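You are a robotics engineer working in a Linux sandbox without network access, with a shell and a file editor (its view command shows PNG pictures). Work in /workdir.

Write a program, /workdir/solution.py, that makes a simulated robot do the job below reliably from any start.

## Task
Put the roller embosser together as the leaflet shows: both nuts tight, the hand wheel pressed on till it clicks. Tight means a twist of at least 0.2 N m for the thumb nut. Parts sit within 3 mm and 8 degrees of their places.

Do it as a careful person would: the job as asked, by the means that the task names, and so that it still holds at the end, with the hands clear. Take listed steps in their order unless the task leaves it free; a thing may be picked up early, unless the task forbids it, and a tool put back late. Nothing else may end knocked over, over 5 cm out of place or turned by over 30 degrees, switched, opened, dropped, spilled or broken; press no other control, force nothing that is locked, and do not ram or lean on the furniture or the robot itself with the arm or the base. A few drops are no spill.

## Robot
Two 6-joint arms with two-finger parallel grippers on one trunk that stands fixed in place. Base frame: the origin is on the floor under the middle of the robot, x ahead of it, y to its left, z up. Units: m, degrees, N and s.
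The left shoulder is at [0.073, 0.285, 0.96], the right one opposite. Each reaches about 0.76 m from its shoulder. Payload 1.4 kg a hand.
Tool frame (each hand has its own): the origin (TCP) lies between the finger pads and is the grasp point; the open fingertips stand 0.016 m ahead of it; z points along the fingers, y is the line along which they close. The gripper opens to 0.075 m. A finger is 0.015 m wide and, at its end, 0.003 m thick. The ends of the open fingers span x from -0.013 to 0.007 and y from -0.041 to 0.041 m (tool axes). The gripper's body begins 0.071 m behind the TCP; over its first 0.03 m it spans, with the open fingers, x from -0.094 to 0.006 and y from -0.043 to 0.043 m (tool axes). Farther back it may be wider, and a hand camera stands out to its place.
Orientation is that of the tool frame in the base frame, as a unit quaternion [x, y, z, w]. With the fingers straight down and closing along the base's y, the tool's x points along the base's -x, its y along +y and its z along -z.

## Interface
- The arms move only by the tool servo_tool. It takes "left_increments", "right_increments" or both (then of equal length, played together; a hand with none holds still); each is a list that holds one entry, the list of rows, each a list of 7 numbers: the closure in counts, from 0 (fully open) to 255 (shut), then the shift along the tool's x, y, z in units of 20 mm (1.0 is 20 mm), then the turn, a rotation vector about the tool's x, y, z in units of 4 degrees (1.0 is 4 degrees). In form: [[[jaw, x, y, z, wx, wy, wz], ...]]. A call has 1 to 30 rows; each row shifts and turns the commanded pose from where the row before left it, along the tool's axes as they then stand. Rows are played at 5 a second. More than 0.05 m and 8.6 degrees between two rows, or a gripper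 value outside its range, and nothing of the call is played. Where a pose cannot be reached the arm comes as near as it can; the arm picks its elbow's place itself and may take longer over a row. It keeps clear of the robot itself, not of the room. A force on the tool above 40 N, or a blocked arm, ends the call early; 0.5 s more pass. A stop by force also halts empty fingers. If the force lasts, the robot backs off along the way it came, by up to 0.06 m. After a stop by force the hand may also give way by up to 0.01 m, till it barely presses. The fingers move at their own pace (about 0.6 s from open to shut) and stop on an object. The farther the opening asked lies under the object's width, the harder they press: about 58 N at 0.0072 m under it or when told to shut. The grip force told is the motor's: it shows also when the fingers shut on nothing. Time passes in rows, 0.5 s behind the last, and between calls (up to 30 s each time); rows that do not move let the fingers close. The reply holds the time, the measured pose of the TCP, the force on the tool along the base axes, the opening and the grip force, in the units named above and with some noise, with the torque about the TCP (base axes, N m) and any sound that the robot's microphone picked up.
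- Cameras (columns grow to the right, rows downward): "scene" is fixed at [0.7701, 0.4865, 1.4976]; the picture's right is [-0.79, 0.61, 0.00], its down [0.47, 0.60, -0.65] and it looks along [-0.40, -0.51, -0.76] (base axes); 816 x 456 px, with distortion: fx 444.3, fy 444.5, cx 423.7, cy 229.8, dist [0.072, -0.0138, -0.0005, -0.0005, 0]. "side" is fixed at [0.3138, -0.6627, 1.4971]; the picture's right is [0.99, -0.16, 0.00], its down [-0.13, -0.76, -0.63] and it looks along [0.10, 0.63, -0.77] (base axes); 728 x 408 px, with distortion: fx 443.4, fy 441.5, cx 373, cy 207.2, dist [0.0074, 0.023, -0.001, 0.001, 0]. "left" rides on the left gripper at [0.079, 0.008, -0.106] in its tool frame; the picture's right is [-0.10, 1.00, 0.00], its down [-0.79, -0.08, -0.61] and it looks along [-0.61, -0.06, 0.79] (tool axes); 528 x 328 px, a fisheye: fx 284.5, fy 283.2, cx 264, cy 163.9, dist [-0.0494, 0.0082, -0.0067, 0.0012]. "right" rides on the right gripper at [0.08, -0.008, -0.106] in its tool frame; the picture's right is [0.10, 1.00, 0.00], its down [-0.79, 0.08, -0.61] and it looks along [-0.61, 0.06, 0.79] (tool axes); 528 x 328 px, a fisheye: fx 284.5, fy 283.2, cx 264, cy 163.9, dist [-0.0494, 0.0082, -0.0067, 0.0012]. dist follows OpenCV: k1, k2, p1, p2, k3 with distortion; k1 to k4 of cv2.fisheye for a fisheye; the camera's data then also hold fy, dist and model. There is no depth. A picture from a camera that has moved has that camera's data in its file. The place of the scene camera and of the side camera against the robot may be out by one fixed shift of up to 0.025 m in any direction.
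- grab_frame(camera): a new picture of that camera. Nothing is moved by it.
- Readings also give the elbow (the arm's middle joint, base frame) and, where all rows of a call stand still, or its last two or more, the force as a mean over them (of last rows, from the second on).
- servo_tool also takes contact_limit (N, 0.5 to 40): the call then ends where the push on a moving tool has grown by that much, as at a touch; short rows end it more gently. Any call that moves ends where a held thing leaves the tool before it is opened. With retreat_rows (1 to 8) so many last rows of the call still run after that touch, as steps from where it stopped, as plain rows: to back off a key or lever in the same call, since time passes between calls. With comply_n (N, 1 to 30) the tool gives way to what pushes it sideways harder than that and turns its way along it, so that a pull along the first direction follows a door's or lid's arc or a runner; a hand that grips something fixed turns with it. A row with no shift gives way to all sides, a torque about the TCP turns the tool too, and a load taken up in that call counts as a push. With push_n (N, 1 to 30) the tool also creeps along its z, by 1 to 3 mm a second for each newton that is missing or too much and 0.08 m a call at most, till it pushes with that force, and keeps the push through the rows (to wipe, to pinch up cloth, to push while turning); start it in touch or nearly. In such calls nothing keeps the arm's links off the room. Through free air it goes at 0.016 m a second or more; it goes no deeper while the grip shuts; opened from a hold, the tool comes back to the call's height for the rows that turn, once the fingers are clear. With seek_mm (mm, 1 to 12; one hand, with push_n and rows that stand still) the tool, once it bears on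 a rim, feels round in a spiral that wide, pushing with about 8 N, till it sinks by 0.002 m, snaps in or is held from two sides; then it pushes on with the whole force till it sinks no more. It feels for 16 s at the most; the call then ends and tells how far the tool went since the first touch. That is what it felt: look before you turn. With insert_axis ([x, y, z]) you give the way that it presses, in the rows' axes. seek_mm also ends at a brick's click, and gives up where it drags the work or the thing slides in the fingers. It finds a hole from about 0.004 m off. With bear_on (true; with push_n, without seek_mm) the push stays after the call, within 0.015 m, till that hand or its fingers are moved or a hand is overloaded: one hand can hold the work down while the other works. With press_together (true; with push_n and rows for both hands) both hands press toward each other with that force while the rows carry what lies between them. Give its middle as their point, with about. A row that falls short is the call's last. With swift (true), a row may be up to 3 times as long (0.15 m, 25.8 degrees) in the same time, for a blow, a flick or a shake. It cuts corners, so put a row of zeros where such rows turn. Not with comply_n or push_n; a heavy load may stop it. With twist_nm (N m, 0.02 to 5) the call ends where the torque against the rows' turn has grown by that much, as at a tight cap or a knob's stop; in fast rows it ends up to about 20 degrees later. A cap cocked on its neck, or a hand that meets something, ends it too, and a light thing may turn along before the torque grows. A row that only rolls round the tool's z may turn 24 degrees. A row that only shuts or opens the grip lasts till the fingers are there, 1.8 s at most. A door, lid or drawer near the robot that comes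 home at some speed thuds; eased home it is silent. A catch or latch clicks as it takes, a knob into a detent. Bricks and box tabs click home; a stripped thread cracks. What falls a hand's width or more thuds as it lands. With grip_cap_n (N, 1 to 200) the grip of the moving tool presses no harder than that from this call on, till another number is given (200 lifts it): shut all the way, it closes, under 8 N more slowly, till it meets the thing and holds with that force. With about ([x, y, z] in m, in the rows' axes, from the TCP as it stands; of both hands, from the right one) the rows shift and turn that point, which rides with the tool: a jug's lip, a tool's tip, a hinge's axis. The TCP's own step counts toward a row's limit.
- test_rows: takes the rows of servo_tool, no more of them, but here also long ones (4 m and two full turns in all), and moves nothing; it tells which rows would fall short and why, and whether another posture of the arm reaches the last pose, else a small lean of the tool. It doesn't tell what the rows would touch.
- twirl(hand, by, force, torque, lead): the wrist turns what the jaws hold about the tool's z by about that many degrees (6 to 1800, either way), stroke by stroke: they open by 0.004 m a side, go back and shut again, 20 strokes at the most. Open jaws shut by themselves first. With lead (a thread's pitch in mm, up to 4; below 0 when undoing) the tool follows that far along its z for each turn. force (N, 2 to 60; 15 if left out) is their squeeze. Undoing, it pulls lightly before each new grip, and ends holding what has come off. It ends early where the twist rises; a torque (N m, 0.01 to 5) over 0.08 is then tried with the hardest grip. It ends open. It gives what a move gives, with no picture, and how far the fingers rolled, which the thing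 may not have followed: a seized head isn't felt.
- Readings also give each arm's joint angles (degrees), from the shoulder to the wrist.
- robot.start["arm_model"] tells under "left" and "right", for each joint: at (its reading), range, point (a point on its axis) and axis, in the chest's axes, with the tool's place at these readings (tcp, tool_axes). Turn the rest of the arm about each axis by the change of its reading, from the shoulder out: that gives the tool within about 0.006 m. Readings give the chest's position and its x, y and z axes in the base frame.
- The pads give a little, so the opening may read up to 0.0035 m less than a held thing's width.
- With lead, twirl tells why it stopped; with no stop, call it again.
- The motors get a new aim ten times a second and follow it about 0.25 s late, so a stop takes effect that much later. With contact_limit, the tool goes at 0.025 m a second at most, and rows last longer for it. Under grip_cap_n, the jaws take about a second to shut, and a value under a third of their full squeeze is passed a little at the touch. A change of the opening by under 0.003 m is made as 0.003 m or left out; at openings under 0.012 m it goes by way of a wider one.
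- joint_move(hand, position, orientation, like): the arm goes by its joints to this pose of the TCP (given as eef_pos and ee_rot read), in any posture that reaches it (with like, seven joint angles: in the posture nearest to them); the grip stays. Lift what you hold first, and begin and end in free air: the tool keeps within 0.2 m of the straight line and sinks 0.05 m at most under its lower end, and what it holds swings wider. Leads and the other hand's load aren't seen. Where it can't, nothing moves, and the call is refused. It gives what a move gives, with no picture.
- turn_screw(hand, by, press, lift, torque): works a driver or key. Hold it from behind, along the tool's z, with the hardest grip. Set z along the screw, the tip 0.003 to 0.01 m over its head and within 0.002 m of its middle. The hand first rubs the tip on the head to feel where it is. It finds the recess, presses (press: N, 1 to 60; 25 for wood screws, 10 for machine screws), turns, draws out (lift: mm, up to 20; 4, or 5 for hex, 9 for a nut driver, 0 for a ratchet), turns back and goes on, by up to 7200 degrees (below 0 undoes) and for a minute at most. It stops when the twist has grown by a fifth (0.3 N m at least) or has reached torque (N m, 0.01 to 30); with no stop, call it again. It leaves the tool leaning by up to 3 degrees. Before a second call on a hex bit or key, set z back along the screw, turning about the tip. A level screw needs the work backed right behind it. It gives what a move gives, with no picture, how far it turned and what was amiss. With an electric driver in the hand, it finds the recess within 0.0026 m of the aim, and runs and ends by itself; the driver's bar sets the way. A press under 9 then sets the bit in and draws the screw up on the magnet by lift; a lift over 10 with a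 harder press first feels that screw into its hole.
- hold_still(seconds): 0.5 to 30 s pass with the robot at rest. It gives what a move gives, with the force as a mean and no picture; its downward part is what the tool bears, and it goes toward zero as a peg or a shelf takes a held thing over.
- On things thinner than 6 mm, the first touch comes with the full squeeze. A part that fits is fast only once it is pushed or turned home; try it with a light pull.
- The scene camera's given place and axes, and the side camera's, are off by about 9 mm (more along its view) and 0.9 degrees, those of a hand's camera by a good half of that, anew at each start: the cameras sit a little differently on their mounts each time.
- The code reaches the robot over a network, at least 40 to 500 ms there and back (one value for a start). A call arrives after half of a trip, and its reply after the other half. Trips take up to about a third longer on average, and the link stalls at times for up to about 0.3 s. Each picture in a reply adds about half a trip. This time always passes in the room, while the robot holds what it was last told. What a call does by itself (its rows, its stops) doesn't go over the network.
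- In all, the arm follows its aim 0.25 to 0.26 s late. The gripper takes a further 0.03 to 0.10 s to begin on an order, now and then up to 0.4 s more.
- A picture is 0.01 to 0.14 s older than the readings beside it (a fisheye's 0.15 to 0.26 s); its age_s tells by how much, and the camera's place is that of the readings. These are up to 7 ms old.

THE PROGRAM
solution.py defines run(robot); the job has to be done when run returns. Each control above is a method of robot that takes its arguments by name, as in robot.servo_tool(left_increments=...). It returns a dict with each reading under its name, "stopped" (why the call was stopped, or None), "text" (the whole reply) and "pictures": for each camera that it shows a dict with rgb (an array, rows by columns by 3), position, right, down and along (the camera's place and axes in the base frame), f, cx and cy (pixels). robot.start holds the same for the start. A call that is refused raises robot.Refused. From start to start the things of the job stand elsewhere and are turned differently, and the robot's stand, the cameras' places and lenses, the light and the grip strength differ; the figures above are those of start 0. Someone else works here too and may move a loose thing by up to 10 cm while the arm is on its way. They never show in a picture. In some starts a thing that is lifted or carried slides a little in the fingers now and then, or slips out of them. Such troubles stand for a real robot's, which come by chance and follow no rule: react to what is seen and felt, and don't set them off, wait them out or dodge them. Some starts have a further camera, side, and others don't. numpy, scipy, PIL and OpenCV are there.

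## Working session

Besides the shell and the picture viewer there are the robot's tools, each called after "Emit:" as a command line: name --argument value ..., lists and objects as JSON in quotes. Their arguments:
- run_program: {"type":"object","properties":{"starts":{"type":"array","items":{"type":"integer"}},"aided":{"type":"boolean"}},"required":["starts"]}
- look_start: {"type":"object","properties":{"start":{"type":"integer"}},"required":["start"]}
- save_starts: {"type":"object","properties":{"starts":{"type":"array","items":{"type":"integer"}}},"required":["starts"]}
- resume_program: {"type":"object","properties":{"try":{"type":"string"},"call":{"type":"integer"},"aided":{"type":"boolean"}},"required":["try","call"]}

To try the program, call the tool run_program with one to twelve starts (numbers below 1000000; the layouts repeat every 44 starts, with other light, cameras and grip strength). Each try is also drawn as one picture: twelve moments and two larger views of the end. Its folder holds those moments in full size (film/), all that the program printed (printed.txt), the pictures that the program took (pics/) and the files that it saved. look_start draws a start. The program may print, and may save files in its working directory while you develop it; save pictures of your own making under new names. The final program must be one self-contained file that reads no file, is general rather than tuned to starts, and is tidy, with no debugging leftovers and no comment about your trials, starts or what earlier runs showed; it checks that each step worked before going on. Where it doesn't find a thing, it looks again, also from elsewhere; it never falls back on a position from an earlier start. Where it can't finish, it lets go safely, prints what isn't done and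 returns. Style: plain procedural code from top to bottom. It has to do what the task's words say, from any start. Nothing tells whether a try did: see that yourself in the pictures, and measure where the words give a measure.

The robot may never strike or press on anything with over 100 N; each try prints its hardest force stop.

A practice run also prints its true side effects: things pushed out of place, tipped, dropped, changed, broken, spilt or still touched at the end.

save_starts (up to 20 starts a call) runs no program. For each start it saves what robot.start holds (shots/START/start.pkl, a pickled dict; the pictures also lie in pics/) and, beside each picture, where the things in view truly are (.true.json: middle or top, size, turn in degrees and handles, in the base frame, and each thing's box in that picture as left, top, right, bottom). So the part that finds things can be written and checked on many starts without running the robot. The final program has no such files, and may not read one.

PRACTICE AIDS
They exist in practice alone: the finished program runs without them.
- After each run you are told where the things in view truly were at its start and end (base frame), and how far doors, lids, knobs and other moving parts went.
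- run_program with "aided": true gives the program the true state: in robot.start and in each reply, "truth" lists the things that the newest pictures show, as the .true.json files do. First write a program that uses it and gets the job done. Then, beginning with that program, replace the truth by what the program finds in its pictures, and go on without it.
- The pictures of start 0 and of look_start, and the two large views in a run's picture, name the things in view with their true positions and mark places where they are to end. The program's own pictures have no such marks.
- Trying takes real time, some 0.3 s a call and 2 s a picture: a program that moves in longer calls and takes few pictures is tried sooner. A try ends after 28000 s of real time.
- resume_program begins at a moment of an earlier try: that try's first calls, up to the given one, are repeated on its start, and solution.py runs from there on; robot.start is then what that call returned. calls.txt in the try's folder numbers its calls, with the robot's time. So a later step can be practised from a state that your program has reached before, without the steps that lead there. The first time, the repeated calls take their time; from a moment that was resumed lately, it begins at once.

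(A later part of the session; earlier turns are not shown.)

```bash
cd /workdir && cat src/m_seat.py src/n_check.py src/p_build.py
```

```text
# ---------------------------------------------------------------- putting parts into the frame

# How far a nut slides onto its stud before the thread takes it.
NUT_LEAD_IN = 4 * MM
# Where a part is first held and looked at (mm): so far beside its way in, and so far before it would touch.
FIRST_HOVER = {"feed": (0, -15, 15), "wheel": (0, 0, 40)}
# How far short of its place a part may be let go; the others slide home by themselves once they are guided.
MOST_SHORT = {"bridge": 4 * MM, "feed": 4 * MM, "wheel": 6 * MM}


def guide_axes(kind):
    """Two directions across the way on which a part goes in, and the direction that it comes from, in the frame's axes."""
    return np.transpose([Y, Z, X]) if kind == "wheel" else np.eye(3)


def tool_for(cell, arm, place, rise, aside=(0, 0)):
    """The tool pose that has the held part so far off a place given in the frame's own axes."""
    return cell["frame"]["pose"] @ shift(*guide_axes(arm["held"]["kind"]) @ np.r_[aside, rise]) @ place @ inverse(arm["in hand"])


def offset_now(cell, arm, place):
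    """From a place in the frame to the held part, along its guide axes."""
    return (apply(inverse(cell["frame"]["pose"]), arm["held"]["pose"][:3, 3]) - place[:3, 3]) @ guide_axes(arm["held"]["kind"])


def steer(cell, arm, place, shifts, speed=0.04):
    """Takes the command through these shifts along the held part's guide axes. Returns the part's offset after that."""
    axes = cell["frame"]["pose"][:3, :3] @ guide_axes(arm["held"]["kind"])
    aims = [arm["aim"]] + [shift(*axes @ one) @ arm["aim"] for one in shifts]
    play(cell, [(arm, [step for a, b in zip(aims, aims[1:]) for step in line(a, b, speed)])])
    return offset_now(cell, arm, place)


def ring(radius):
    """Shifts that go once round and back to the middle."""
    return [radius * spin(angle * Z) @ X for angle in np.arange(7) * np.pi / 3] + [np.zeros(3)]


def enter(cell, arm, place, entry, aside):
    """Lowers the held part in small steps, keeping it in line, and feels round where it rests. Returns the rise that it gets to."""
    offsets = [offset_now(cell, arm, place)]
    while offsets[-1][2] > entry - 2 * MM and len(offsets) < 14:
        offsets.append(steer(cell, arm, place, [np.r_[0.6 * (aside - offsets[-1][:2]), -3.5 * MM]]))
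        span = 2 if offsets[-1][2] < entry + 4 * MM else 4
        if len(offsets) > span and offsets[-1 - span][2] - offsets[-1][2] < 2 * MM:
            break
    for radius in (4 * MM, 6 * MM):
        if offsets[-1][2] > entry - 2 * MM:
            offsets.append(steer(cell, arm, place, ring(radius)))
    return offsets[-1][2]


def slide_down(cell, arm, place, goal, lean=0.0):
    """Slides the guided part down to a rise, leaning so far along the first guide axis. Returns the rise that it gets to."""
    level = rise = offset_now(cell, arm, place)[2]
    lowest, stalls = goal - (4 if goal > 1.5 * MM else 6) * MM, 0
    while rise > goal + 1.5 * MM and stalls < (2 if rise < goal + 8 * MM else 4):
        step, before = np.array([lean, 0, max(level - 18 * MM, rise - 20 * MM, lowest) - level]), rise
        level, lean = level + step[2], 0.0
        rise = steer(cell, arm, place, [step + aside for aside in ring(stalls * 2.5 * MM)] if stalls else [step], 0.045)[2]
        stalls += before - rise < 1.5 * MM or level <= lowest
    return rise


def slip_past_collar(cell, arm, place, goal):
    """Seats a bearing over a roller. It may land on the collar: then it drags the roller inward and comes down again."""
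    outward = np.sign(place[0, 3]) * X
    rise = slide_down(cell, arm, place, goal, 3 * MM * outward[0])
    for attempt in range(3):
        if rise > goal + 3.5 * MM or rise > 3.3 * MM and attempt == 0:
            dragging = [-4 * Z, -4 * Z - 13 * outward, 13 * Z - 4 * outward, 13 * Z + 2 * outward, np.zeros(3)]
            rise = steer(cell, arm, place, np.array(dragging) * MM)[2]
    return rise


def entry_rise(kind, place):
    """The rise over its place at which a part comes level with the top of the posts or pins, or with the end of the stub."""
    if kind == "wheel":
        return 14 * MM
    top = {"bridge": STUD_TOP, "nut": STUD_TOP, "feed": FEED_PIN_TOP}.get(kind, POST_TOP) * MM
    return top - (place[2, 3] - COLLAR if kind in ROLLERS else apply(place, SHAPES[kind]["corners"])[:, 2].min())


def near_hole(arm):
    """The held feed plate's hole that is next to the fingers, in the plate's own axes."""
    return FEED_X * MM * np.sign(inverse(arm["in hand"])[0, 3]) * X


def tipped(arm, place, degrees):
    """The feed plate's place, turned about its near hole so that the far end is up."""
    return place @ nudged(np.eye(4), np.r_[0, 0, 0, np.radians(degrees) * np.cross(Z, unit(near_hole(arm)))], near_hole(arm))


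def swing_onto_pin(cell, arm, place):
    """With the feed plate's near hole on its pin, lowers the far end and swings it to and fro over the other pin."""
    levelling = gap(arm["held"]["pose"], cell["frame"]["pose"] @ tipped(arm, place, -1))[3:]
    pivot = apply(arm["aim"] @ arm["in hand"], near_hole(arm))
    aims = [arm["aim"]] + [nudged(arm["aim"], np.r_[-7 * MM * Z, levelling + np.radians(swing) * Z], pivot) for swing in (0, 3, -3, 2, 0)]
    play(cell, [(arm, [step for a, b in zip(aims, aims[1:]) for step in line(a, b, 0.03, 1.2)])])


def line_up(cell, arm, place, rise):
    """Brings the held part to rest over its place, looking again after each long correction. Returns whether the frame is there."""
    for _ in range(3):
        if not look_at_frame(cell, arm)["frame seen"]:
            return False
        distance, angle = apart(tool_now(arm), tool_for(cell, arm, place, rise))
        settle_at(cell, arm, tool_for(cell, arm, place, rise), 1.2 * MM, 2)
        if distance < 0.015 and angle < 3:
            break
    return True


def bring_home(cell, arm, place, goal):
    """Takes a part that has found its way in down to a rise. Returns whether it got near enough to be let go."""
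    kind = arm["held"]["kind"]
    if kind == "feed":
        swing_onto_pin(cell, arm, place)
    if kind == "double" or kind == "half" and place[2, 3] > 0.05:
        slip_past_collar(cell, arm, place, goal)
    else:
        slide_down(cell, arm, place, goal)
    if kind == "wheel":
        look_at_frame(cell, arm)
    return offset_now(cell, arm, place)[2] < MOST_SHORT.get(kind, np.inf)


def feel_way_in(cell, arm, place, entry, goal):
    """Tries the held part at its place and at spots round it, till it is guided and goes home. Returns whether it did."""
    entering, rim = tipped(arm, place, 3) if arm["held"]["kind"] == "feed" else place, entry
    for attempt in range(16):
        aside = 1.1 * MM * np.sqrt(attempt % 8) * spin(2.4 * attempt * Z)[:2, 0]
        if attempt % 4 < 2 and not line_up(cell, arm, entering, rim + 7 * MM):
            break
        rise = enter(cell, arm, entering, rim, aside)
        if rise < rim - 2 * MM and bring_home(cell, arm, place, goal):
            return True
        rim = max(entry, min(rise, entry + 3 * MM))
        advance(cell, arm, tool_for(cell, arm, entering, rim + 13 * MM), 0.05)
    return False


def put_in(cell, plan, seat_pose):
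    """Puts the held part into its place and lets it go. Returns whether it did."""
    arm, kind = plan["arm"], plan["thing"]["kind"]
    place = seat_pose @ plan["release"]["symmetry"]
    entry, hover = entry_rise(kind, place), np.array(FIRST_HOVER.get(kind, (0, 0, 15))) * MM
    travel(cell, arm, tool_for(cell, arm, place, entry + hover[2], hover[:2]))
    if kind in ROLLERS:
        if not line_up(cell, arm, place, entry + 5 * MM):
            return False
        entry = COLLAR - 2 * MM
        advance(cell, arm, tool_for(cell, arm, place, entry + 14 * MM), 0.05)
    if not feel_way_in(cell, arm, place, entry, {"nut": entry - NUT_LEAD_IN, "wheel": 2 * MM}.get(kind, plan["release"]["rise"])):
        return False
    let_go(cell, arm, plan["release"]["opening"], 0.02 * Z)
    return True


# ---------------------------------------------------------------- checking that a part sits

# In the frame, brass mirrors the pink round it.
COLOURS_IN_FRAME = dict(COLOURS, half=((0.6, -1.1, -0.6), (0.3, 0.3, 0.6)))


def side_view(cell, arm, thing, earlier):
    """A slanting view of a part in the frame, from a new side that shows well how far in it is."""
    way, choices = cell["frame"]["pose"][:3, :3] @ guide_axes(thing["kind"])[:, 2], []
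    for aside in range(-90, 91, 30):
        for tilt in (10, 30):
            tool, cost = viewpoint(cell, arm, thing["pose"][:3, 3], 0.16 + thing["shape"]["radius"], aside, tilt)
            view = dict(cell["blank view"], arm=arm, camera=tool @ arm["mount"], opening=arm["opening"])
            edges = edges_of(view, thing, *visible_outline(view, thing, cell["things"]))
            shown = edges["length"] @ np.abs(edges["slope"] @ (way @ view["camera"][:3, :3])) * MM
            repeats = sum(apart(view["camera"], other["camera"])[1] < 25 for other in earlier)
            choices.append((np.log(shown + 1) - 0.01 * cost - 0.002 * apart(tool_now(arm), tool)[1] - 2 * repeats, tool))
    travel(cell, arm, max(choices, key=lambda choice: choice[0])[1])
    return look_at_frame(cell, arm)


def stuck_poses(kind, place, least):
    """Poses in the frame in which a part may have stuck on its way in: level or, if it is long, with one end up."""
    rises = np.arange(least + 4.5 * MM, entry_rise(kind, place) + 4 * MM, 2.5 * MM)
    found = [shift(*rise * guide_axes(kind)[:, 2]) @ place for rise in rises]
    if SHAPES[kind]["radius"] > 0.04:
        span = 2 * (FEED_X if kind == "feed" else SLOT_X) * MM
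        found += [shift(z=rise / 2) @ place @ turn(Y, side * np.degrees(rise / span)) for rise in rises[1:] for side in (-1, 1)]
    return found


def colour_share(views, thing, others):
    """The share of a part's visible surface that has its own colour rather than that of the frame or the mat."""
    shares = [[0.0]]
    for view in views:
        points = apply(thing["pose"], thing["shape"]["skin"])
        pixels = project(view["lens"], apply(inverse(view["camera"]), points))
        facing = (thing["shape"]["normals"] @ thing["pose"][:3, :3].T * unit(view["camera"][:3, 3] - points)).sum(1) > 0.3
        shown = facing & in_picture(view, pixels) & ~hidden(view, points + 0.5 * MM * unit(view["camera"][:3, 3] - points), others + [thing])
        features = sample(colour_features(view), pixels)[shown]
        rivals = 0.3 + bell(features, *COLOURS["mat"]) + bell(features, *COLOURS["frame"])
        shares.append(bell(features, *COLOURS_IN_FRAME[thing["kind"]]) > rivals)
    return np.concatenate(shares).mean()


def fit_in_frame(cell, views, thing, poses):
    """The part's best fit close to one of these poses in the frame, marked with whether the views bear it out."""
    kind, others = thing["kind"], [other for other in cell["things"] if other is not thing]
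    spread = spread_of((2 * MM if kind in ROLLERS else 0.6 * MM, 0.6 * MM, 0.5 * MM), 0.8, cell["frame"]["pose"][:3, :3])
    guesses = [make_thing(kind, cell["frame"]["pose"] @ where, spread) for where in poses]
    for guess in guesses:
        adjust(views, [guess], (3, 2, 2), others)
    best = max(guesses, key=lambda guess: guess["support"])
    best["there"] = best["support"] > 0.18 and colour_share(views, best, others) > 0.5 if kind in SLIDERS else best["support"] > 0.26
    return best


def sits(cell, arm, thing, place, rise=0.0):
    """Whether a part is in the frame, that far before its place. If it isn't, notes where it is stuck, or looks for it."""
    kind, views = thing["kind"], []
    thing["seat"], thing["pose"] = place, cell["frame"]["pose"] @ place["pose"]
    for _ in range(3):
        views.append(side_view(cell, arm, thing, views))
        seated = fit_in_frame(cell, views, thing, [shift(*(rise + more) * guide_axes(kind)[:, 2]) @ place["pose"] for more in (0, 1.3 * MM)])
        stuck = fit_in_frame(cell, views, thing, stuck_poses(kind, place["pose"], rise))
        if seated["there"] and seated["support"] > stuck["support"] - 0.02:
            return True
    if stuck["there"]:
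        thing["seat"], thing["pose"] = {"pose": inverse(cell["frame"]["pose"]) @ stuck["pose"], "stuck": True}, stuck["pose"]
    else:
        look_for(cell, thing)
    return False


# ---------------------------------------------------------------- the assembly, step by step

def candidates(cell, kind):
    """The parts of a kind that may go in next: one that is stuck on its way in, or else the loose ones."""
    things = [thing for thing in cell["things"] if thing["kind"] == kind]
    return [thing for thing in things if thing["seat"] and "stuck" in thing["seat"]] or [thing for thing in things if not thing["seat"]]


def next_move(cell, place):
    """The next move that brings a part nearer to this place."""
    if not candidates(cell, place["kind"]):
        search(cell, place["kind"])
    if not candidates(cell, place["kind"]):
        raise Trouble("no " + place["name"] + " was found")
    plan = plan_move(cell, candidates(cell, place["kind"]), cell["frame"]["pose"] @ place["pose"])
    if not plan:
        raise Trouble("the " + place["name"] + " can't be taken where it lies")
    return plan


def make_move(cell, plan, place):
    """Takes the part, and lays it down anew or puts it in. Returns whether it may now be in its place."""
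    arm, thing = plan["arm"], plan["thing"]
    try:
        if not pick_up(cell, plan):
            return bool(thing["seat"])
        if plan["final"] and put_in(cell, plan, place["pose"]):
            return True
        set_down(cell, arm, arm["way back"] if plan["final"] else plan["release"])
    except Slip:
        let_go(cell, arm, plan["opening"], 0.02 * Z)
        if apart(thing["pose"], cell["frame"]["pose"] @ place["pose"])[0] < 0.1:
            return True
        look_for(cell, thing)
        return False
    if plan["final"]:
        find_frame(cell)
        bring_frame(cell)
    return False


def make_tight(cell, nut, place):
    """Screws a nut down till it is tight and seen to be down. Returns False if it has come off its stud."""
    nut["turns"] = 0.0
    for _ in range(4):
        arm, tight = screw_down(cell, nut)
        if sits(cell, arm, nut, place) and tight:
            return True
        if not any(thing is nut for thing in cell["things"]):
            return False
        nut["seat"] = place
    raise Trouble("a thumb nut did not get tight")


def fit_part(cell, place):
    """Brings a part to its place in the frame and makes it fast there, beginning anew after a mishap."""
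    kind, cell["clicked"] = place["kind"], False
    for _ in range(16):
        plan = next_move(cell, place)
        if make_move(cell, plan, place) and sits(cell, plan["arm"], plan["thing"], place, {"nut": NUT_TRAVEL, "wheel": MM}.get(kind, 0.0)):
            if kind == "wheel" and not any(press_wheel(cell, attempt) for attempt in range(6)):
                raise Trouble("the hand wheel did not click home")
            if kind != "nut" or make_tight(cell, plan["thing"], place):
                return
    raise Trouble("the " + place["name"] + " did not go in")


def run(robot):
    cell, done = make_cell(robot), 0
    try:
        survey(cell)
        bring_frame(cell)
        for place in SEATS:
            fit_part(cell, place)
            done += 1
    except (Trouble, robot.Refused) as trouble:
        print("Stopped:", trouble)
        print("Not done:", ", ".join(place["name"] for place in SEATS[done:]))
    for arm in cell["arms"]:
        if arm["held"]:
            set_down(cell, arm, arm["way back"])
        park(cell, arm)
```

```bash
cd /workdir && cat src/n_nuts.py src/o_wheel.py src/f_find.py && cat tools/hooks.py tools/summ.sh
```

```text
# ---------------------------------------------------------------- running the thumb nuts down

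NUT_OPEN, NUT_HELD, NUT_LOST = 0.043, 0.0215, 0.0222
# A nut goes down a millimetre a turn, and takes about six turns.
NUT_TRAVEL = 6 * MM


def longest_run(good):
    """Start and length of the longest row of true values."""
    edges = np.flatnonzero(np.diff(np.r_[0, good, 0]))
    starts, lengths = edges[::2], edges[1::2] - edges[::2]
    return (starts[lengths.argmax()], lengths.max()) if len(starts) else (0, 0)


def stroke_for(arm, middle):
    """Tool poses 5 degrees apart, clockwise, on the longest turn that the arm can give a nut whose middle is there."""
    best, headings = [], np.arange(0, -720, -5)
    for tilt in (0, 10, -10, 20, -20, 30, -30):
        leaning = turn(Y, tilt) @ pose(DOWN) @ shift(0.08 * MM * tilt, 0, -14.5 * MM)
        grasp = shift(z=-MM - apply(leaning, FINGER_POINTS[:5])[:, 2].min()) @ leaning
        tools = np.array([shift(*middle) @ turn(Z, angle) @ grasp for angle in headings])
        start, length = longest_run(joint_room(arm, tools) > 4)
        if min(length, 37) > len(best) + 4:
            best = list(tools[start + max(length - 37, 0) // 2:][:min(length, 37)])
    return best


def twist_lag(arm):
    """By how many degrees the hand trails a clockwise command; the wrist gives a degree for about 0.115 N m."""
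    return np.degrees(gap(arm["aim"], arm["read"])[5])


def tighten(cell, arm, most):
    """Turns the nut on with the hardest grip till it takes about 0.4 N m, by so many degrees at most. Returns whether it did."""
    set_opening(cell, arm, 0.0)
    start = arm["read"]
    for _ in range(20):
        aim = nudged(arm["aim"], np.r_[np.zeros(5), np.radians(twist_lag(arm) - 7)], apply(arm["aim"], 0.012 * Z))
        if apart(start, aim)[1] > most or not play(cell, [(arm, [aim] * 2)]) or arm["opening"] < 0.018:
            return False
        if twist_lag(arm) > 3.3 and cell["reply"][arm["hand"] + "_wrist_torque"][2] > 0.38:
            return True
    return False


def run_down(cell, arm, nut, stroke):
    """Turns the nut stroke by stroke, quickly for the first five turns, and tightens it. Returns whether it got tight."""
    lead, strain, snug = (arm["aim"] - stroke[0])[:3, 3], np.zeros(3), False
    for _ in range(10 * 72 // len(stroke)):
        aims = [shift(*lead + strain * k / len(stroke)) @ reading for k, reading in enumerate(stroke)]
        if snug and tighten(cell, arm, min(5 * len(stroke), 85)):
            return True
        if not snug:
            arm["asked"] = NUT_HELD
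            play(cell, [(arm, [arm["aim"]] + aims[::-4 if nut["turns"] < 5.1 else -2][::-1])], swift=True, twist_nm=0.15)
            if arm["opening"] < NUT_LOST:
                return False
        snug = not snug and (bool(cell["reply"]["stopped"]) or twist_lag(arm) > 2)
        strain += 0.5 * gap(arm["aim"], arm["read"])[:3] * (1, 1, 0)
        here = np.argmin([apart(arm["aim"], aim)[1] for aim in aims])
        nut["turns"] += here / 72
        arm["asked"] = NUT_OPEN
        play(cell, [(arm, [arm["aim"]] * 2 + aims[:here + 1:4][::-1])], swift=True)
        lead += 0.5 * gap(arm["read"], grip_height(nut) @ stroke[0])[:3]
    return False


def grip_height(nut):
    """The fingers take a nut higher up while it is still high on its stud."""
    return shift(z=0.5 * max(NUT_TRAVEL - nut["turns"] * MM, 0))


def screw_down(cell, nut):
    """Brings a hand over a nut on its stud and screws it down. Returns the arm, and whether the nut got tight."""
    middle = (cell["frame"]["pose"] @ nut["seat"]["pose"])[:3, 3]
    arm, tools = max(((arm, stroke_for(arm, middle)) for arm in cell["arms"]),
                     key=lambda choice: len(choice[1]) - 20 * np.linalg.norm(middle - choice[0]["shoulder"]))
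    if len(tools) < 14:
        raise Trouble("a thumb nut is out of reach")
    park(cell, other_arm(cell, arm))
    arm["asked"] = NUT_OPEN
    travel(cell, arm, shift(z=0.022) @ tools[0])
    look_at_frame(cell, arm)
    tools = [shift(*((cell["frame"]["pose"] @ nut["seat"]["pose"])[:3, 3] - middle)) @ tool for tool in tools]
    settle_at(cell, arm, grip_height(nut) @ tools[0], 1.2 * MM)
    tight = run_down(cell, arm, nut, [reading_for(arm, tool) for tool in tools])
    let_go(cell, arm, NUT_OPEN, 0.02 * Z)
    return arm, tight


# ---------------------------------------------------------------- pressing the hand wheel home

CLAMP_OPEN = 0.066
CLAMP_BACK = shift(z=-0.022)


def clamp_poses():
    """Tool poses in the frame that have one fingertip behind the post and the other on the face of the hand wheel."""
    found = []
    for tilt, y, z in ((24, 34, 37), (31, 31.5, 42), (40, 29, 43)):
        along = -spin(np.radians(-tilt) * X) @ Z
        found.append(pose(np.transpose([np.cross(-X, along), -X, along]), np.array([92.5, y, z]) * MM - 0.016 * along))
    return np.array(found)


def clamp_costs(cell, where):
    """For each arm and clamping pose, what it costs with the frame at that pose."""
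    tools = where @ clamp_poses()
    crowded = [needed_rise(tool @ CLAMP_BACK, CLAMP_OPEN, [STAND], Z, 4 * MM) > 0 for tool in tools]
    return reach_costs(cell, tools) + np.where(crowded, np.inf, 0)


def press_wheel(cell, attempt):
    """Squeezes the hand wheel onto its stub, against the post, in another way at each attempt. Returns whether it has clicked home."""
    costs = clamp_costs(cell, cell["frame"]["pose"])
    if not np.isfinite(costs.min()):
        raise Trouble("the hand wheel can't be reached for pressing")
    side, choice = np.unravel_index(np.argsort(costs, None)[attempt % (costs < costs.min() + 25).sum()], costs.shape)
    arm, clamp = cell["arms"][side], shift(y=-0.4 * attempt * MM) @ clamp_poses()[choice]
    park(cell, other_arm(cell, arm))
    arm["asked"] = CLAMP_OPEN
    travel(cell, arm, cell["frame"]["pose"] @ shift(z=0.06) @ clamp @ CLAMP_BACK)
    look_at_frame(cell, arm)
    tool = cell["frame"]["pose"] @ clamp
    settle_at(cell, arm, shift(z=0.05) @ tool @ CLAMP_BACK, 1.5 * MM, 2)
    settle_at(cell, arm, tool @ CLAMP_BACK, 1.5 * MM, 2)
    advance(cell, arm, tool, 0.04)
    settle_at(cell, arm, tool, 1.5 * MM, 2)
    set_opening(cell, arm, 0.0)
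    if not cell["clicked"]:
        rocking = [nudged(arm["aim"], np.r_[np.zeros(3), np.radians(degrees) * Z], apply(arm["aim"], 0.012 * Z)) for degrees in (2, 4, 0, -2, -4, 0)]
        play(cell, [(arm, rocking)])
    let_go(cell, arm, CLAMP_OPEN, tool[:3, :3] @ CLAMP_BACK[:3, 3])
    return cell["clicked"]


# ---------------------------------------------------------------- finding the mat

TABLE_GUESS = 0.75
CAMERA_SPREAD = spread_of(1.2 * MM, 0.3)


def on_plane(camera, lines, height):
    """Where a camera's sight lines meet a level plane."""
    lines = lines @ camera[:3, :3].T
    return camera[:3, 3] + lines * ((height - camera[2, 3]) / np.minimum(lines[:, 2], -0.02))[:, None]


def balanced(view):
    """The picture's colours as shares of the table top's."""
    return cv2.GaussianBlur(view["rgb"], (0, 0), 0.9) / view["arm"]["white"].astype(np.float32)


def looks_green(colours):
    red, green, blue = np.moveaxis(colours, -1, 0)
    return (green > 1.15 * red) & (red > 0.42 * green) & (blue < 1.05 * green) & (green > 0.13) & (green < 0.65)


def table_samples(view):
    """A grid of pixels that may show the table, with their colours."""
    rows, columns = view["rgb"].shape[:2]
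    pixels = np.stack(np.meshgrid(np.arange(2, columns, 3), np.arange(2, rows, 3)), -1).reshape(-1, 2)
    x, y, _ = on_plane(view["camera"], sight_lines(view["lens"], pixels), TABLE_GUESS).T
    pixels = pixels[(x > 0.08) & (x < 0.85) & (np.abs(y) < 0.75)]
    return pixels, cv2.GaussianBlur(view["rgb"], (0, 0), 1.0)[pixels[:, 1], pixels[:, 0]].astype(float)


def find_white(arm, views):
    """Takes the table top as this camera's white; where it is overexposed, goes by the mat."""
    colours = np.vstack([table_samples(view)[1] for view in views])
    least = colours.min(1)
    white = np.median(colours[(least > 0.45 * colours.max(1)) & (least > 0.5 * np.percentile(least, 95)) & (colours[:, 1] > 0.7 * colours[:, 0])], axis=0)
    green = looks_green(colours / white)
    if white.max() > 240 and green.sum() > 100:
        white = np.maximum(white, np.median(colours[green], axis=0) / (0.27, 0.40, 0.345))
    arm["white"] = white


def find_mat(views):
    """A first pose of the mat and first tilts of the hands: green has to lie on the mat, and bare table beside it."""
    rng, groups = np.random.default_rng(0), []
    for view in views:
        pixels, colours = table_samples(view)
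        colours = colours / view["arm"]["white"]
        mask = cv2.morphologyEx(looks_green(balanced(view)).astype(np.uint8), cv2.MORPH_OPEN, np.ones((5, 5)))
        green = mask[pixels[:, 1], pixels[:, 0]] > 0
        bare = (colours.min(1) > 0.65) & (colours.max(1) < 1.2 * colours.min(1))
        if green.sum() > 100:
            chosen = np.r_[rng.permutation(np.flatnonzero(green))[:900], rng.permutation(np.flatnonzero(bare))[:900]]
            groups.append((view, sight_lines(view["lens"], pixels[chosen]), np.where(green[chosen], 1.0, -0.5)))
    if not groups:
        return None
    arms = list({view["arm"]["hand"]: view["arm"] for view in views}.values())
    inner = (MAT_HALF - MAT_RIM / 2) * MM

    def misfit(values, softness):
        for k, arm in enumerate(arms):
            arm["error"] = usual_error(arm, values[4 + 3 * k:7 + 3 * k])
        found = [values[4:] / 0.05, [(values[2] - TABLE_GUESS) / 0.03]]
        for view, lines, signs in groups:
            points = (on_plane(expected_camera(view), lines, values[2]) - values[:3]) @ spin(values[3] * Z)
            wrong = np.maximum((np.abs(points[:, :2]) - inner).max(1) * np.sign(signs), 0) / softness
            found.append(np.abs(signs) * wrong / np.sqrt(1 + wrong ** 2))
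        return np.concatenate(found)

    middle = np.vstack([on_plane(view["camera"], lines[signs > 0], TABLE_GUESS) for view, lines, signs in groups])
    values = np.r_[np.percentile(middle[:, :2], (3, 97), axis=0).mean(0), TABLE_GUESS, np.zeros(1 + 3 * len(arms))]
    for softness in (0.04, 0.015, 0.006):
        values = least_squares(misfit, values, args=(softness,), x_scale=0.01, max_nfev=8, ftol=1e-3).x
    misfit(values, 1)
    for view in views:
        view["camera"] = expected_camera(view)
    return make_thing("mat", pose(spin(values[3] * Z), values[:3]), spread_of(0.03, (0.001, 0.001, 5)))


def align_with_mat(views, mat, arms):
    """Fits the mat, the cameras and the arms' errors to the edge of the green, in pictures that show no other edge near it."""
    plain = []
    for view in views:
        red = np.clip(balanced(view)[:, :, :1], 0.3, 0.7)
        plain.append(dict(view, **edge_images((255 * np.dstack([red] * 3)).astype(np.uint8))))
        search_camera(plain[-1], [mat], [], spread_of(4 * MM, 1.5))
    for arm in arms:
        arm["error"] = usual_error(arm)
    adjust(plain, [mat], (4, 7, 6, 5, 4, 3, 3), [], CAMERA_SPREAD, arms)
    for view, fitted in zip(views, plain):
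        view["camera"] = fitted["camera"]
# wraps the program's functions with logging; exec'd in live's namespace
import time as _t, traceback as _tb
def wrap(name):
    def deco(f):
        inner=globals()[name]
        globals()[name]=lambda *a,**k: f(inner,*a,**k)
    return deco
def now(cell): return 't=%.0f'%cell['reply']['time_s']
def keep(cell,view,name):
    things=[{k:v for k,v in t.items() if k!='shape'} for t in cell['things']]
    arm=view['arm'];held=[i for i,t in enumerate(cell['things']) if t is arm['held']]
    a={k:v for k,v in arm.items() if k!='held'}
    pickle.dump(dict(view=raw(view),arm=a,held=held,things=things,mat=cell['mat']['pose'],truth=G['truth']),open(f"{G['calls']:03d}_{name}.view",'wb'))
def true_near(kind,place,r=25):
    try: return [(p-place[:3,3]*1000,a) for p,a,*b in true_in_frame(kind) if np.linalg.norm(p[:2]-place[:2,3]*1000)<r and abs(p[2]-place[2,3]*1000-35)<45]
    except Exception: return None
@wrap('survey')
def _(f,cell):
    f(cell);log('SURVEY',now(cell),' '.join('%s%.0f'%(t['kind'][:3],100*t['support']) for t in cell['things']),'missing',[k for k in COUNTS if missing(cell,k)]);save(cell,'surveyed')
@wrap('search')
def _(f,cell,kind,near=None):
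    log('SEARCH',kind,near,now(cell));f(cell,kind,near);log('SEARCHED',kind,missing(cell,kind),now(cell))
@wrap('bring_frame')
def _(f,cell):
    f(cell);log('FRAME AT',cell['frame']['pose'][:3,3]*1000,heading(cell['frame']['pose'][:3,0]),now(cell));save(cell,'placed')
@wrap('drag')
def _(f,cell,plan):
    log('DRAG',plan['arm']['hand'],len(plan['path']),plan['width'],gap(cell['frame']['pose'],plan['path'][-1])*U);G['loud']=1;f(cell,plan);G['loud']=0;log('dragged, short by',gap(cell['frame']['pose'],plan['path'][-1])*U)
@wrap('fit_frame')
def _(f,cell,view,doubt):
    b=cell['frame']['pose'];r=f(cell,view,doubt);log('fit_frame',r,gap(b,cell['frame']['pose'])*U);shot(cell,view,'frame');return r
@wrap('play')
def _(f,cell,paths,**k):
    try: r=f(cell,paths,**k)
    except Slip: state(cell,paths[0][0],'SLIP');raise
    if G.get('loud') or not r: state(cell,paths[0][0],'      ')
    return r
@wrap('plan_move')
def _(f,cell,things,where):
    t=_t.process_time();p=f(cell,things,where)
    log('PLAN',things[0]['kind'],now(cell),'cpu %.1f'%(_t.process_time()-t),p and '%s cost %.0f moves %d rise %.1f open %.0f w %.0f skew %.0f'%(p['arm']['hand'],p['cost'],p['moves'],p['release']['rise']*1000,p['opening']*1000,p['width']*1000,apart(p['skew'],np.eye(4))[1]));return p
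@wrap('lay_aside')
def _(f,cell,thing,avoid): log('ASIDE',thing['kind']);f(cell,thing,avoid)
@wrap('refit')
def _(f,cell,view,thing):
    b=thing['pose'];r=f(cell,view,thing);log('hover',r,'%.2f'%thing['support'],gap(b,thing['pose'])*U,'match %.2f'%view['match'],'beyond',view['arm']['beyond']*U);shot(cell,view,'hover_'+thing['kind']);keep(cell,view,'hover_'+thing['kind']);return r
@wrap('take')
def _(f,cell,plan):
    r=f(cell,plan);a=plan['arm'];log('take',r,'w %.1f'%(a['opening']*1000),r and gap(inverse(plan['grasp']),a['in hand'])*U);return r
@wrap('set_down')
def _(f,cell,*a): log('SET DOWN');f(cell,*a)
@wrap('travel')
def _(f,cell,arm,tool,rest=1):
    r=f(cell,arm,tool,rest)
    if not r: log('TRAVEL FAILED',arm['hand'],gap(tool_now(arm),tool)*U)
    return r
@wrap('look_at_frame')
def _(f,cell,arm,*a):
    b=cell['frame']['pose'];v=f(cell,arm,*a);t=arm['held'];s='look F%.2f'%cell['frame']['support'];name=G.get('tag') or (t['kind'] if t else 'look')
    shot(cell,v,name);keep(cell,v,name);d=gap(b,cell['frame']['pose'])*U
    if t and G.get('place') is not None:
        place=G['place'];log(s,d[[0,1,5]],'P%.2f/%.0f'%(t['support'],t['seen']),'slip',gap(arm['as taken'],arm['in hand'])*U,'at',gap(place,inverse(cell['frame']['pose'])@t['pose'])*U,'true',(true_near(t['kind'],place) or [])[-1:])
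    else: log(s,d[[0,1,5]])
    return v
@wrap('put_in')
def _(f,cell,plan,seat_pose,*a):
    G['place']=seat_pose@plan['release']['symmetry'];r=f(cell,plan,seat_pose,*a);G['place']=None;log('put_in',r);return r
@wrap('steer')
def _(f,cell,arm,place,shifts,*a):
    r=f(cell,arm,place,shifts,*a);log('   r%d %5.1f'%(len(shifts),shifts[-1][2]*1000),gap(place,inverse(cell['frame']['pose'])@arm['held']['pose'])*U,cell['reply'][arm['hand']+'_wrist_force']);return r
for _n in ('enter','slide_down','slip_past_collar'):
    def _w(f,*a,_n=_n):
        r=f(*a);log(' ',_n,'%.1f -> %.1f'%(a[3]*1000,r*1000));return r
    wrap(_n)(_w)
@wrap('side_view')
def _(f,cell,arm,thing,*a):
    G['tag']='check_'+thing['kind'];v=f(cell,arm,thing,*a);G['tag']=None;log('CHECK true',true_near(thing['kind'],thing['seat']['pose']));return v
@wrap('fit_in_frame')
def _(f,cell,views,thing,poses):
    g=f(cell,views,thing,poses);log('  fit',g['there'],'%.2f c%.2f'%(g['support'],colour_share(views,g,[o for o in cell['things'] if o is not thing])),gap(thing['seat']['pose'],inverse(cell['frame']['pose'])@g['pose'])*U);return g
@wrap('sits')
def _(f,*a):
    r=f(*a)
    if not r: log('DOES NOT SIT')
    return r
@wrap('bring_home')
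def _(f,cell,arm,place,goal):
    r=f(cell,arm,place,goal);log('  home',r,offset_now(cell,arm,place)*1000);return r
@wrap('swing_onto_pin')
def _(f,cell,arm,place):
    f(cell,arm,place);log('  swung',gap(place,inverse(cell['frame']['pose'])@arm['held']['pose'])*U)
@wrap('tighten')
def _(f,*a):
    r=f(*a);log('  tighten',r);return r
@wrap('screw_down')
def _(f,cell,nut,*a):
    save(cell,'nut%d'%G['calls']);G['loud']=1;r=f(cell,nut,*a);G['loud']=0;log('SCREWED',r[1],'%.1f'%nut['turns'],now(cell));return r
@wrap('press_wheel')
def _(f,cell,n):
    save(cell,'wheel%d'%G['calls']);G['loud']=1;r=f(cell,n);G['loud']=0;log('PRESSED',r,now(cell));return r
@wrap('fit_part')
def _(f,cell,place):
    k=[i for i,s in enumerate(SEATS) if s is place or s['name']==place['name'] and np.allclose(s['pose'],place['pose'])][0]
    log('==== SEAT',k,place['name'],now(cell));f(cell,place);save(cell,'s%d'%k)
@wrap('run')
def _(f,robot):
    try: f(Proxy(robot))
    except Exception: t=[l for l in _tb.format_exc().split('\n') if 'SRC' in l or l[:1]!=' '];log('\n'.join(t));print('\n'.join(t[-4:]))
    log('END t=%.0f cpu %.0f'%(G['last']['time_s'] if 'time_s' in G['last'] else -1,_t.process_time()))
@wrap('take_in')
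def _(f,cell,reply):
    r=f(cell,reply)
    if G.get('moves') is None: G['moves']=open('moves.txt','w')
    for a in cell['arms']:
        if 'aim' in a and (apart(a['read'],a.get('_last',np.eye(4)))[0]>.0005 or abs(a['opening']-a.get('_w',0))>.001):
            print(f"[{G['calls']}]",a['hand'][0],(a['read'][:3,3]*1000).round(1),'tilt %.0f'%angle_between(a['read'][:3,2],-Z),'F',reply[a['hand']+'_wrist_force'],'w %.1f'%(1000*a['opening']),file=G['moves'],flush=True)
        a['_last'],a['_w']=a['read'],a['opening']
    return r
#!/bin/bash
# one-line events of a run's logs
for d in runs/$1_start*; do echo "== $d $(grep END $d/log.txt)"; grep -E "SEARCH|FAILED|SLIP|NOT SIT|STOPPED|take False|hover False|put_in False|home False|SCREWED|PRESSED|SET DOWN|Traceback|NOTE|HEARD|missing \['" $d/log.txt | grep -v "torque grew\|twist\|turn has grown" | cut -c1-${2:-130}; done
```

```bash
cd /workdir && cat src/g_detect.py
```

```text
# ---------------------------------------------------------------- finding the parts

# Mean and scatter of log(red / green), log(blue / green) and log(brightness), with the table top as white.
COLOURS = {"frame": ((0.62, 0.16, -0.05), (0.22, 0.09, 0.45)), "bridge": ((0.56, 0.15, 0.0), (0.2, 0.09, 0.4)),
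           "pad": ((1.45, -0.15, -0.3), (0.33, 0.15, 0.7)), "half": ((0.16, -0.92, -0.3), (0.15, 0.3, 0.9)),
           "flower": ((0.19, -1.05, -0.1), (0.13, 0.32, 0.5)), "wheel": ((-1.3, -0.02, -0.6), (0.33, 0.12, 0.6)),
           "rubber": ((0.03, 0.0, -2.05), (0.14, 0.14, 0.45)), "double": ((0.02, -0.1, -0.5), (0.12, 0.14, 0.65)),
           "nut": ((-0.06, 0.09, 0.1), (0.08, 0.11, 0.5)), "feed": ((-0.04, 0.04, 0.3), (0.06, 0.07, 0.3)),
           "mat": ((-0.36, -0.16, -0.92), (0.09, 0.08, 0.32)), "wood": ((0.11, -0.3, -0.15), (0.07, 0.13, 0.3))}
# The ways a part can lie, each with the turn about the vertical after which it looks the same.
UPRIGHT, ON_SIDE, ON_END = np.eye(4), turn(Y, 90), turn(X, 90)
LIES = {"half": [(UPRIGHT, 180), (turn(X, 180), 180), (ON_SIDE, 360), (ON_END, 360)],
        "double": [(UPRIGHT, 180), (ON_SIDE, 180), (ON_END, 180)], "pad": [(UPRIGHT, 180), (ON_SIDE, 180), (ON_END, 180)],
        "nut": [(UPRIGHT, 1), (ON_END, 180)], "wheel": [(UPRIGHT, 180), (ON_SIDE, 1)],
        "frame": [(UPRIGHT, 360)], "rubber": [(UPRIGHT, 360)], "flower": [(UPRIGHT, 180)],
        "bridge": [(UPRIGHT, 180)], "feed": [(UPRIGHT, 180)]}
# The share of its edges that the pictures have to bear out for a part to count as found.
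LEAST_SUPPORT = {"frame": 0.27, "bridge": 0.36, "rubber": 0.23, "flower": 0.22, "feed": 0.36, "wheel": 0.33,
                 "pad": 0.33, "half": 0.33, "double": 0.38, "nut": 0.52}
STUB = np.outer(np.arange(96, 110), X) * MM
GRID = np.stack(np.meshgrid(np.arange(-204, 261, 4), np.arange(-580, 561, 4), [0], indexing="ij"), -1)[:, :, 0] * MM


def beyond_mat(cell, points):
    """How far outside the mat's edge the points lie, along the mat's x and y."""
    return np.abs(apply(inverse(cell["mat"]["pose"]), points)[..., :2]) - MAT_HALF * MM


def ground_height(cell, points):
    return cell["mat"]["pose"][2, 3] - MAT_THICKNESS * MM * (beyond_mat(cell, points).max(-1) > 0)


def resting(cell, kind, where):
    """The pose moved up or down till the part's lowest corners are on the ground."""
    corners = apply(where, SHAPES[kind]["corners"])
    lowest = corners[:, 2].min()
    return shift(z=ground_height(cell, corners[corners[:, 2] < lowest + 1.5 * MM].mean(0)) - lowest) @ where


def bell(features, mean, scatter):
    return np.exp(-0.5 * np.square((features - np.float32(mean)) / np.float32(scatter)) @ np.ones(3, np.float32)) / np.float32(np.prod(scatter))


def colour_features(view):
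    logs = np.log(balanced(view) + 0.04)
    features = np.dstack([logs[..., 0] - logs[..., 1], logs[..., 2] - logs[..., 1], logs.max(2)])
    features[view["rgb"].max(2) > 245, 1] *= 1.5
    return features


def study_colours(cell, view, sought=None):
    """Adds to a view its colour features, how likely each pixel is bare ground, and which pixels nothing known covers."""
    features = colour_features(view)
    rows, columns = features.shape[:2]
    coarse = np.stack(np.meshgrid(np.arange(0.5, columns, 2), np.arange(0.5, rows, 2)), -1)
    view["rays"] = sight_lines(view["lens"], coarse)
    ground = on_plane(view["camera"], view["rays"], cell["mat"]["pose"][2, 3])
    outside = cv2.resize(beyond_mat(cell, ground).max(1).reshape(coarse.shape[:2]), (columns, rows))
    table, small = np.zeros(3, np.float32), features[::4, ::4]
    for scatter in ((0.08, 0.08, 0.35), (0.04, 0.05, 0.15)):
        weights = (bell(small, table, scatter) * (outside[::4, ::4] > 0))[:, :, None] + np.float32(1e-3)
        table = cv2.GaussianBlur(small * weights, (0, 0), 6) / cv2.GaussianBlur(weights, (0, 0), 6)[:, :, None]
    view["features"] = features.astype(np.float16)
    view["ground"] = ((outside > -3 * MM) * bell(features, cv2.resize(table, (columns, rows)), (0.035, 0.045, 0.11))
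                      + (outside < 3 * MM) * bell(features, *COLOURS["mat"])
                      + np.where(np.abs(outside + 3 * MM) < 8 * MM, 1, 0.03) * bell(features, *COLOURS["wood"])).astype(np.float32)
    view["open"] = np.ones(coarse.shape[:2], np.float32)
    cover(view, gripper_shape(view["opening"])["pieces"][:7], view["camera"] @ inverse(view["arm"]["mount"]), 0.2)
    for thing in [cell["rests"], STAND] + cell["things"]:
        if thing is not sought:
            cover(view, thing["shape"]["pieces"], thing["pose"], thing["shape"]["radius"])


def cover(view, pieces, where, radius):
    """Marks the pixels that show these convex pieces."""
    camera = inverse(where) @ view["camera"]
    rays = view["rays"] @ camera[:3, :3].T
    near = np.flatnonzero(np.linalg.norm(np.cross(rays, camera[:3, 3]), axis=1) < radius + 2 * MM)
    view["open"].flat[near[blocked(pieces, camera[:3, 3] + rays[near], camera[:3, 3], 1.5 * MM)]] = 0


def evidence(view, kind):
    """For each pixel, from -1 (surely not the colour of this kind of part) to 1 (surely so)."""
    own = bell(view["features"].astype(np.float32), *COLOURS[kind])
    return cv2.morphologyEx((own - view["ground"] - 1) / (own + view["ground"] + 1), cv2.MORPH_OPEN, np.ones((3, 3)))


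def openness(view, pixels):
    return sample(view["open"], pixels / 2 - 0.25) * in_picture(view, pixels)


def from_above(cell, views, images, height):
    """What the images show on the grid, at a height over the ground, and how well each place is seen."""
    points = apply(cell["mat"]["pose"], GRID.reshape(-1, 3))
    points[:, 2] = ground_height(cell, points) + height
    total, weights = 0, 1e-9
    for view, image in zip(views, images):
        local = apply(inverse(view["camera"]), points)
        pixels = project(view["lens"], local)
        weight = openness(view, pixels) * (0.3 / np.linalg.norm(local, axis=1)) ** 5
        total, weights = total + weight * sample(image, pixels), weights + weight
    return ((total - 0.02) / (weights + 0.02)).reshape(GRID.shape[:2]).astype(np.float32), weights.reshape(GRID.shape[:2])


def orientations(kind):
    step = 15 if SHAPES[kind]["radius"] < 0.04 else 4
    return [turn(Z, yaw) @ lie for lie, period in LIES[kind] for yaw in range(0, period, step)]


def likely_places(cell, views, images, kind, count):
    """Places where a patch has the part's colour and outline from above, each with the orientations that suit it."""
    shape, turns = SHAPES[kind], orientations(kind)
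    above = from_above(cell, views, images, {"double": 20, "wheel": 24, "rubber": 18, "flower": 18}.get(kind, 10) * MM)[0]
    if kind not in ("frame", "bridge"):
        length = 19 if shape["radius"] < 0.04 else 45
        above -= np.maximum(*[cv2.morphologyEx(above, cv2.MORPH_OPEN, np.ones(size)) for size in ((1, length), (length, 1))]) + 1
    half, scores = int(shape["radius"] / (4 * MM)) + 3, []
    skin = shape["skin"][np.abs(shape["skin"][:, 0]) < (0.05 if kind in ROLLERS else 1)]
    for where in turns:
        inside = np.zeros((2 * half + 1, 2 * half + 1), np.float32)
        inside[tuple((half + apply(where, skin)[:, :2] / (4 * MM)).round().astype(int).T)] = 1
        around = cv2.dilate(inside, np.ones((5, 5))) - inside
        scores.append(cv2.filter2D(above, -1, inside / inside.sum() - 0.4 * around / around.sum()).astype(np.float16))
    scores = np.array(scores)
    best, places = scores.max(0).astype(float), []
    best[(GRID[..., 0] > 0.172) & (GRID[..., 1] > -0.36) & (GRID[..., 1] < 0.12 + 0.12 * (shape["radius"] < 0.04))] = -9
    best[GRID[..., 0] < -0.19] = -9
    while len(places) < count and best.max() > -0.45:
        row, column = np.unravel_index(best.argmax(), best.shape)
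        local = scores[:, row, column]
        suited = local > local.max() - (0.16 if shape["radius"] > 0.04 else 9)
        turned = pose(cell["mat"]["pose"][:3, :3])
        places.append((apply(cell["mat"]["pose"], GRID[row, column]), [turned @ where for where, keep in zip(turns, suited) if keep]))
        best[np.linalg.norm(GRID - GRID[row, column], axis=2) < max(0.022, 0.4 * shape["radius"])] = -9
    return places


def best_views(views, place, count):
    """The numbers of the views that show a place best."""
    marks = []
    for view in views:
        local = apply(inverse(view["camera"]), place + 0.015 * np.array([X + Z, Z - X, Y + Z, Z - Y, Z]))
        marks.append(openness(view, project(view["lens"], local)).mean() ** 2 / np.linalg.norm(local[-1]) ** 2)
    return [k for k in np.argsort(marks)[::-1][:count] if marks[k] > 0.2 * max(marks)]


def rate_pose(view, field, image, kind, where, moves):
    """How well edges and colour bear out a part at this pose plus each of the moves, and how much of it is in view."""
    shape, in_camera = SHAPES[kind], inverse(view["camera"]) @ where
    eye, moves = inverse(in_camera)[:3, 3], moves @ view["camera"][:3, :3]
    edges = drawn_edges(view, in_camera, *outline(shape, eye), shape["step"])
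    if edges["length"].sum() < 30:
        return np.zeros(len(moves)), np.zeros(len(moves)), 0.0
    edges = thinned(edges, 48 if shape["radius"] < 0.04 else 120)
    weights = openness(view, edges["pixels"]) / len(edges["pixels"])
    lines = agreement(field, edges["pixels"] + np.einsum("nij,mj->mni", edges["drift"], moves), edges["normals"]) @ weights
    facing = (shape["normals"] * unit(eye - shape["skin"])).sum(1).clip(0)
    if kind in ROLLERS:
        facing *= np.abs(shape["skin"][:, 0]) < 0.049
    chosen = np.searchsorted(np.cumsum(facing), spaced(0, facing.sum(), facing.sum() / 40))
    pixels, slope = project(view["lens"], apply(in_camera, shape["skin"][chosen]), True)
    colour = sample(image, pixels + np.einsum("nij,mj->mni", slope, moves)) @ openness(view, pixels) / len(pixels)
    return lines, colour, weights.sum()


def leaning(cell, kind, place, turns):
    """The orientations, and those that the part takes where it hangs over the edge of the mat."""
    beyond = beyond_mat(cell, place)
    if abs(beyond.max()) > 0.024 or SHAPES[kind]["radius"] > 0.04:
        return turns
    outward = cell["mat"]["pose"][:3, beyond.argmax()]
    axis = np.cross(Z, outward * np.sign(outward @ (place - cell["mat"]["pose"][:3, 3])))
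    return turns + [turn(axis, tilt) @ where for tilt in (20, 31, 43) for where in turns if abs(where[2, 1]) < 0.5]


def settle(cell, views, thing, others, reaches=(3, 3, 2)):
    """Fits a part that lies on the ground; a part that comes out nearly level is fitted again as level."""
    kind = thing["kind"]
    raised, tilted = kind in ("bridge", "feed"), kind == "bridge" or np.abs(thing["pose"][2, :3]).max() < np.cos(np.radians(1))
    for _ in range(2):
        thing["spread"] = spread_of((4 * MM, 4 * MM, (5 if raised else 0.8) * MM), (6, 6, 8) if tilted else (0.3, 0.3, 8))
        adjust(views, [thing], reaches, others)
        axis = np.abs(thing["pose"][2, :3]).argmax()
        up = thing["pose"][:3, axis] * np.sign(thing["pose"][2, axis])
        if kind != "bridge" and angle_between(up, Z) < 7:
            thing["pose"], tilted = nudged(thing["pose"], np.r_[0, 0, 0, np.cross(up, Z)]), False
        if _ == 0 and not raised:
            thing["pose"] = resting(cell, kind, thing["pose"])


def merit(thing):
    """The length of a fitted thing's edges that is borne out, less what chance would give."""
    return thing["seen"] * (thing["support"] - 0.24)


def bareness(views, points):
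    """How much the views show of bare ground where these points are and just beside them."""
    total = 0.0
    for view in views:
        pixels = project(view["lens"], apply(inverse(view["camera"]), points))
        bare = cv2.erode(view["ground"] / (view["ground"] + 20), np.ones((3, 3)))
        total += (sample(bare, pixels) - 0.5) @ openness(view, pixels)
    return total


def with_groove(view, found, before):
    """The pose of a half bearing, turned over if need be: the wall of its groove shows dark red, its back doesn't."""
    eye = unit((inverse(found) @ view["camera"])[:3, 3])
    if abs(eye[0]) > 0.7:
        return found
    if abs(eye[2]) < 0.5 or abs(eye[1]) < 0.25 * abs(eye[2]):
        return found if found[:3, 2] @ before[:3, 2] > 0 else found @ turn(X, 180)
    facing = found if eye[2] > 0 else found @ turn(X, 180)
    top = np.array([[(x, y, 7) for x in range(-7, 8, 2)] for y in np.r_[-8.3, 8.3, -4.2:4.3:1.2]]) * MM
    pixels = project(view["lens"], apply(inverse(view["camera"]) @ facing, top.reshape(-1, 3))).reshape(len(top), -1, 2)
    logs = np.log(sample(cv2.GaussianBlur(view["rgb"], (0, 0), 0.5).astype(np.float32), pixels) + 6)
    redness = np.median(logs[..., 0] - logs[..., 1], axis=1)
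    return facing if (redness[2:-1] + redness[3:]).max() - redness[:2].sum() > 0.36 else facing @ turn(X, 180)


def fit_at(cell, views, images, kind, place, turns, others, reach=0.008):
    """The part near a place that suits the views best, with its mark, or None."""
    chosen = best_views(views, place, 3)
    if not chosen:
        return None
    views, images = [views[k] for k in chosen], [images[k] for k in chosen]
    nearness = min(np.linalg.norm(view["camera"][:3, 3] - place) for view in views)
    fields = [line_field(view, 1.6 if nearness > 0.22 else 2.2) for view in views]
    colour_weight = 0.08 if kind == "double" else 0.25
    heights = {"bridge": (0, 4, 8, 12), "feed": (0, 8)}.get(kind, (0,))
    moves = np.stack(np.meshgrid(*[np.arange(-reach, reach + 1e-6, 2 * MM)] * 2, np.array(heights) * MM), -1).reshape(-1, 3)

    def rate(where, steps):
        lines, colour, seen = zip(*[rate_pose(*shown, kind, where, steps) for shown in zip(views, fields, images)])
        return sum(lines) / (sum(seen) + 0.1), sum(colour) / (sum(seen) + 0.1)

    guesses, fitted = [], []
    for where in leaning(cell, kind, place, turns):
        where = resting(cell, kind, shift(*place) @ where)
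        lines, colour = rate(where, moves)
        marks = lines + colour_weight * colour
        guesses.append((marks.max(), shift(*moves[marks.argmax()]) @ where))
    for _, where in sorted(guesses, key=lambda guess: -guess[0])[:5]:
        thing = make_thing(kind, where, spread_of((3 * MM, 3 * MM, 4 * MM), (9, 5, 2)))
        if kind in ROLLERS + ("bridge",):
            thing["spread"] = spread_of((3 * MM, 3 * MM, 4 * MM), (10, 5, 2) if kind == "bridge" else (0.1, 0.3, 2), where[:3, :3])
            search_thing(views, thing, others)
        settle(cell, views, thing, others)
        thing["colour"] = rate(thing["pose"], np.zeros((1, 3)))[1][0]
        fitted.append(thing)
    best = max(fitted, key=lambda thing: merit(thing) / fitted[0]["seen"] + colour_weight * thing["colour"])
    if kind == "half":
        over = make_thing(kind, best["pose"] @ turn(X, 180))
        settle(cell, views, over, others)
        best = dict(max(best, over, key=merit), colour=best["colour"])
    if kind == "rubber" and bareness(views, apply(best["pose"], STUB)) > bareness(views, apply(best["pose"], -STUB)):
        best["pose"] = best["pose"] @ turn(Z, 180)
        settle(cell, views, best, others)
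    return best


def overlap(a, b):
    """Whether two parts would be in each other's place."""
    return (distance_to(b["shape"]["pieces"], apply(inverse(b["pose"]) @ a["pose"], a["shape"]["skin"])) < 0).mean() > 0.04
```

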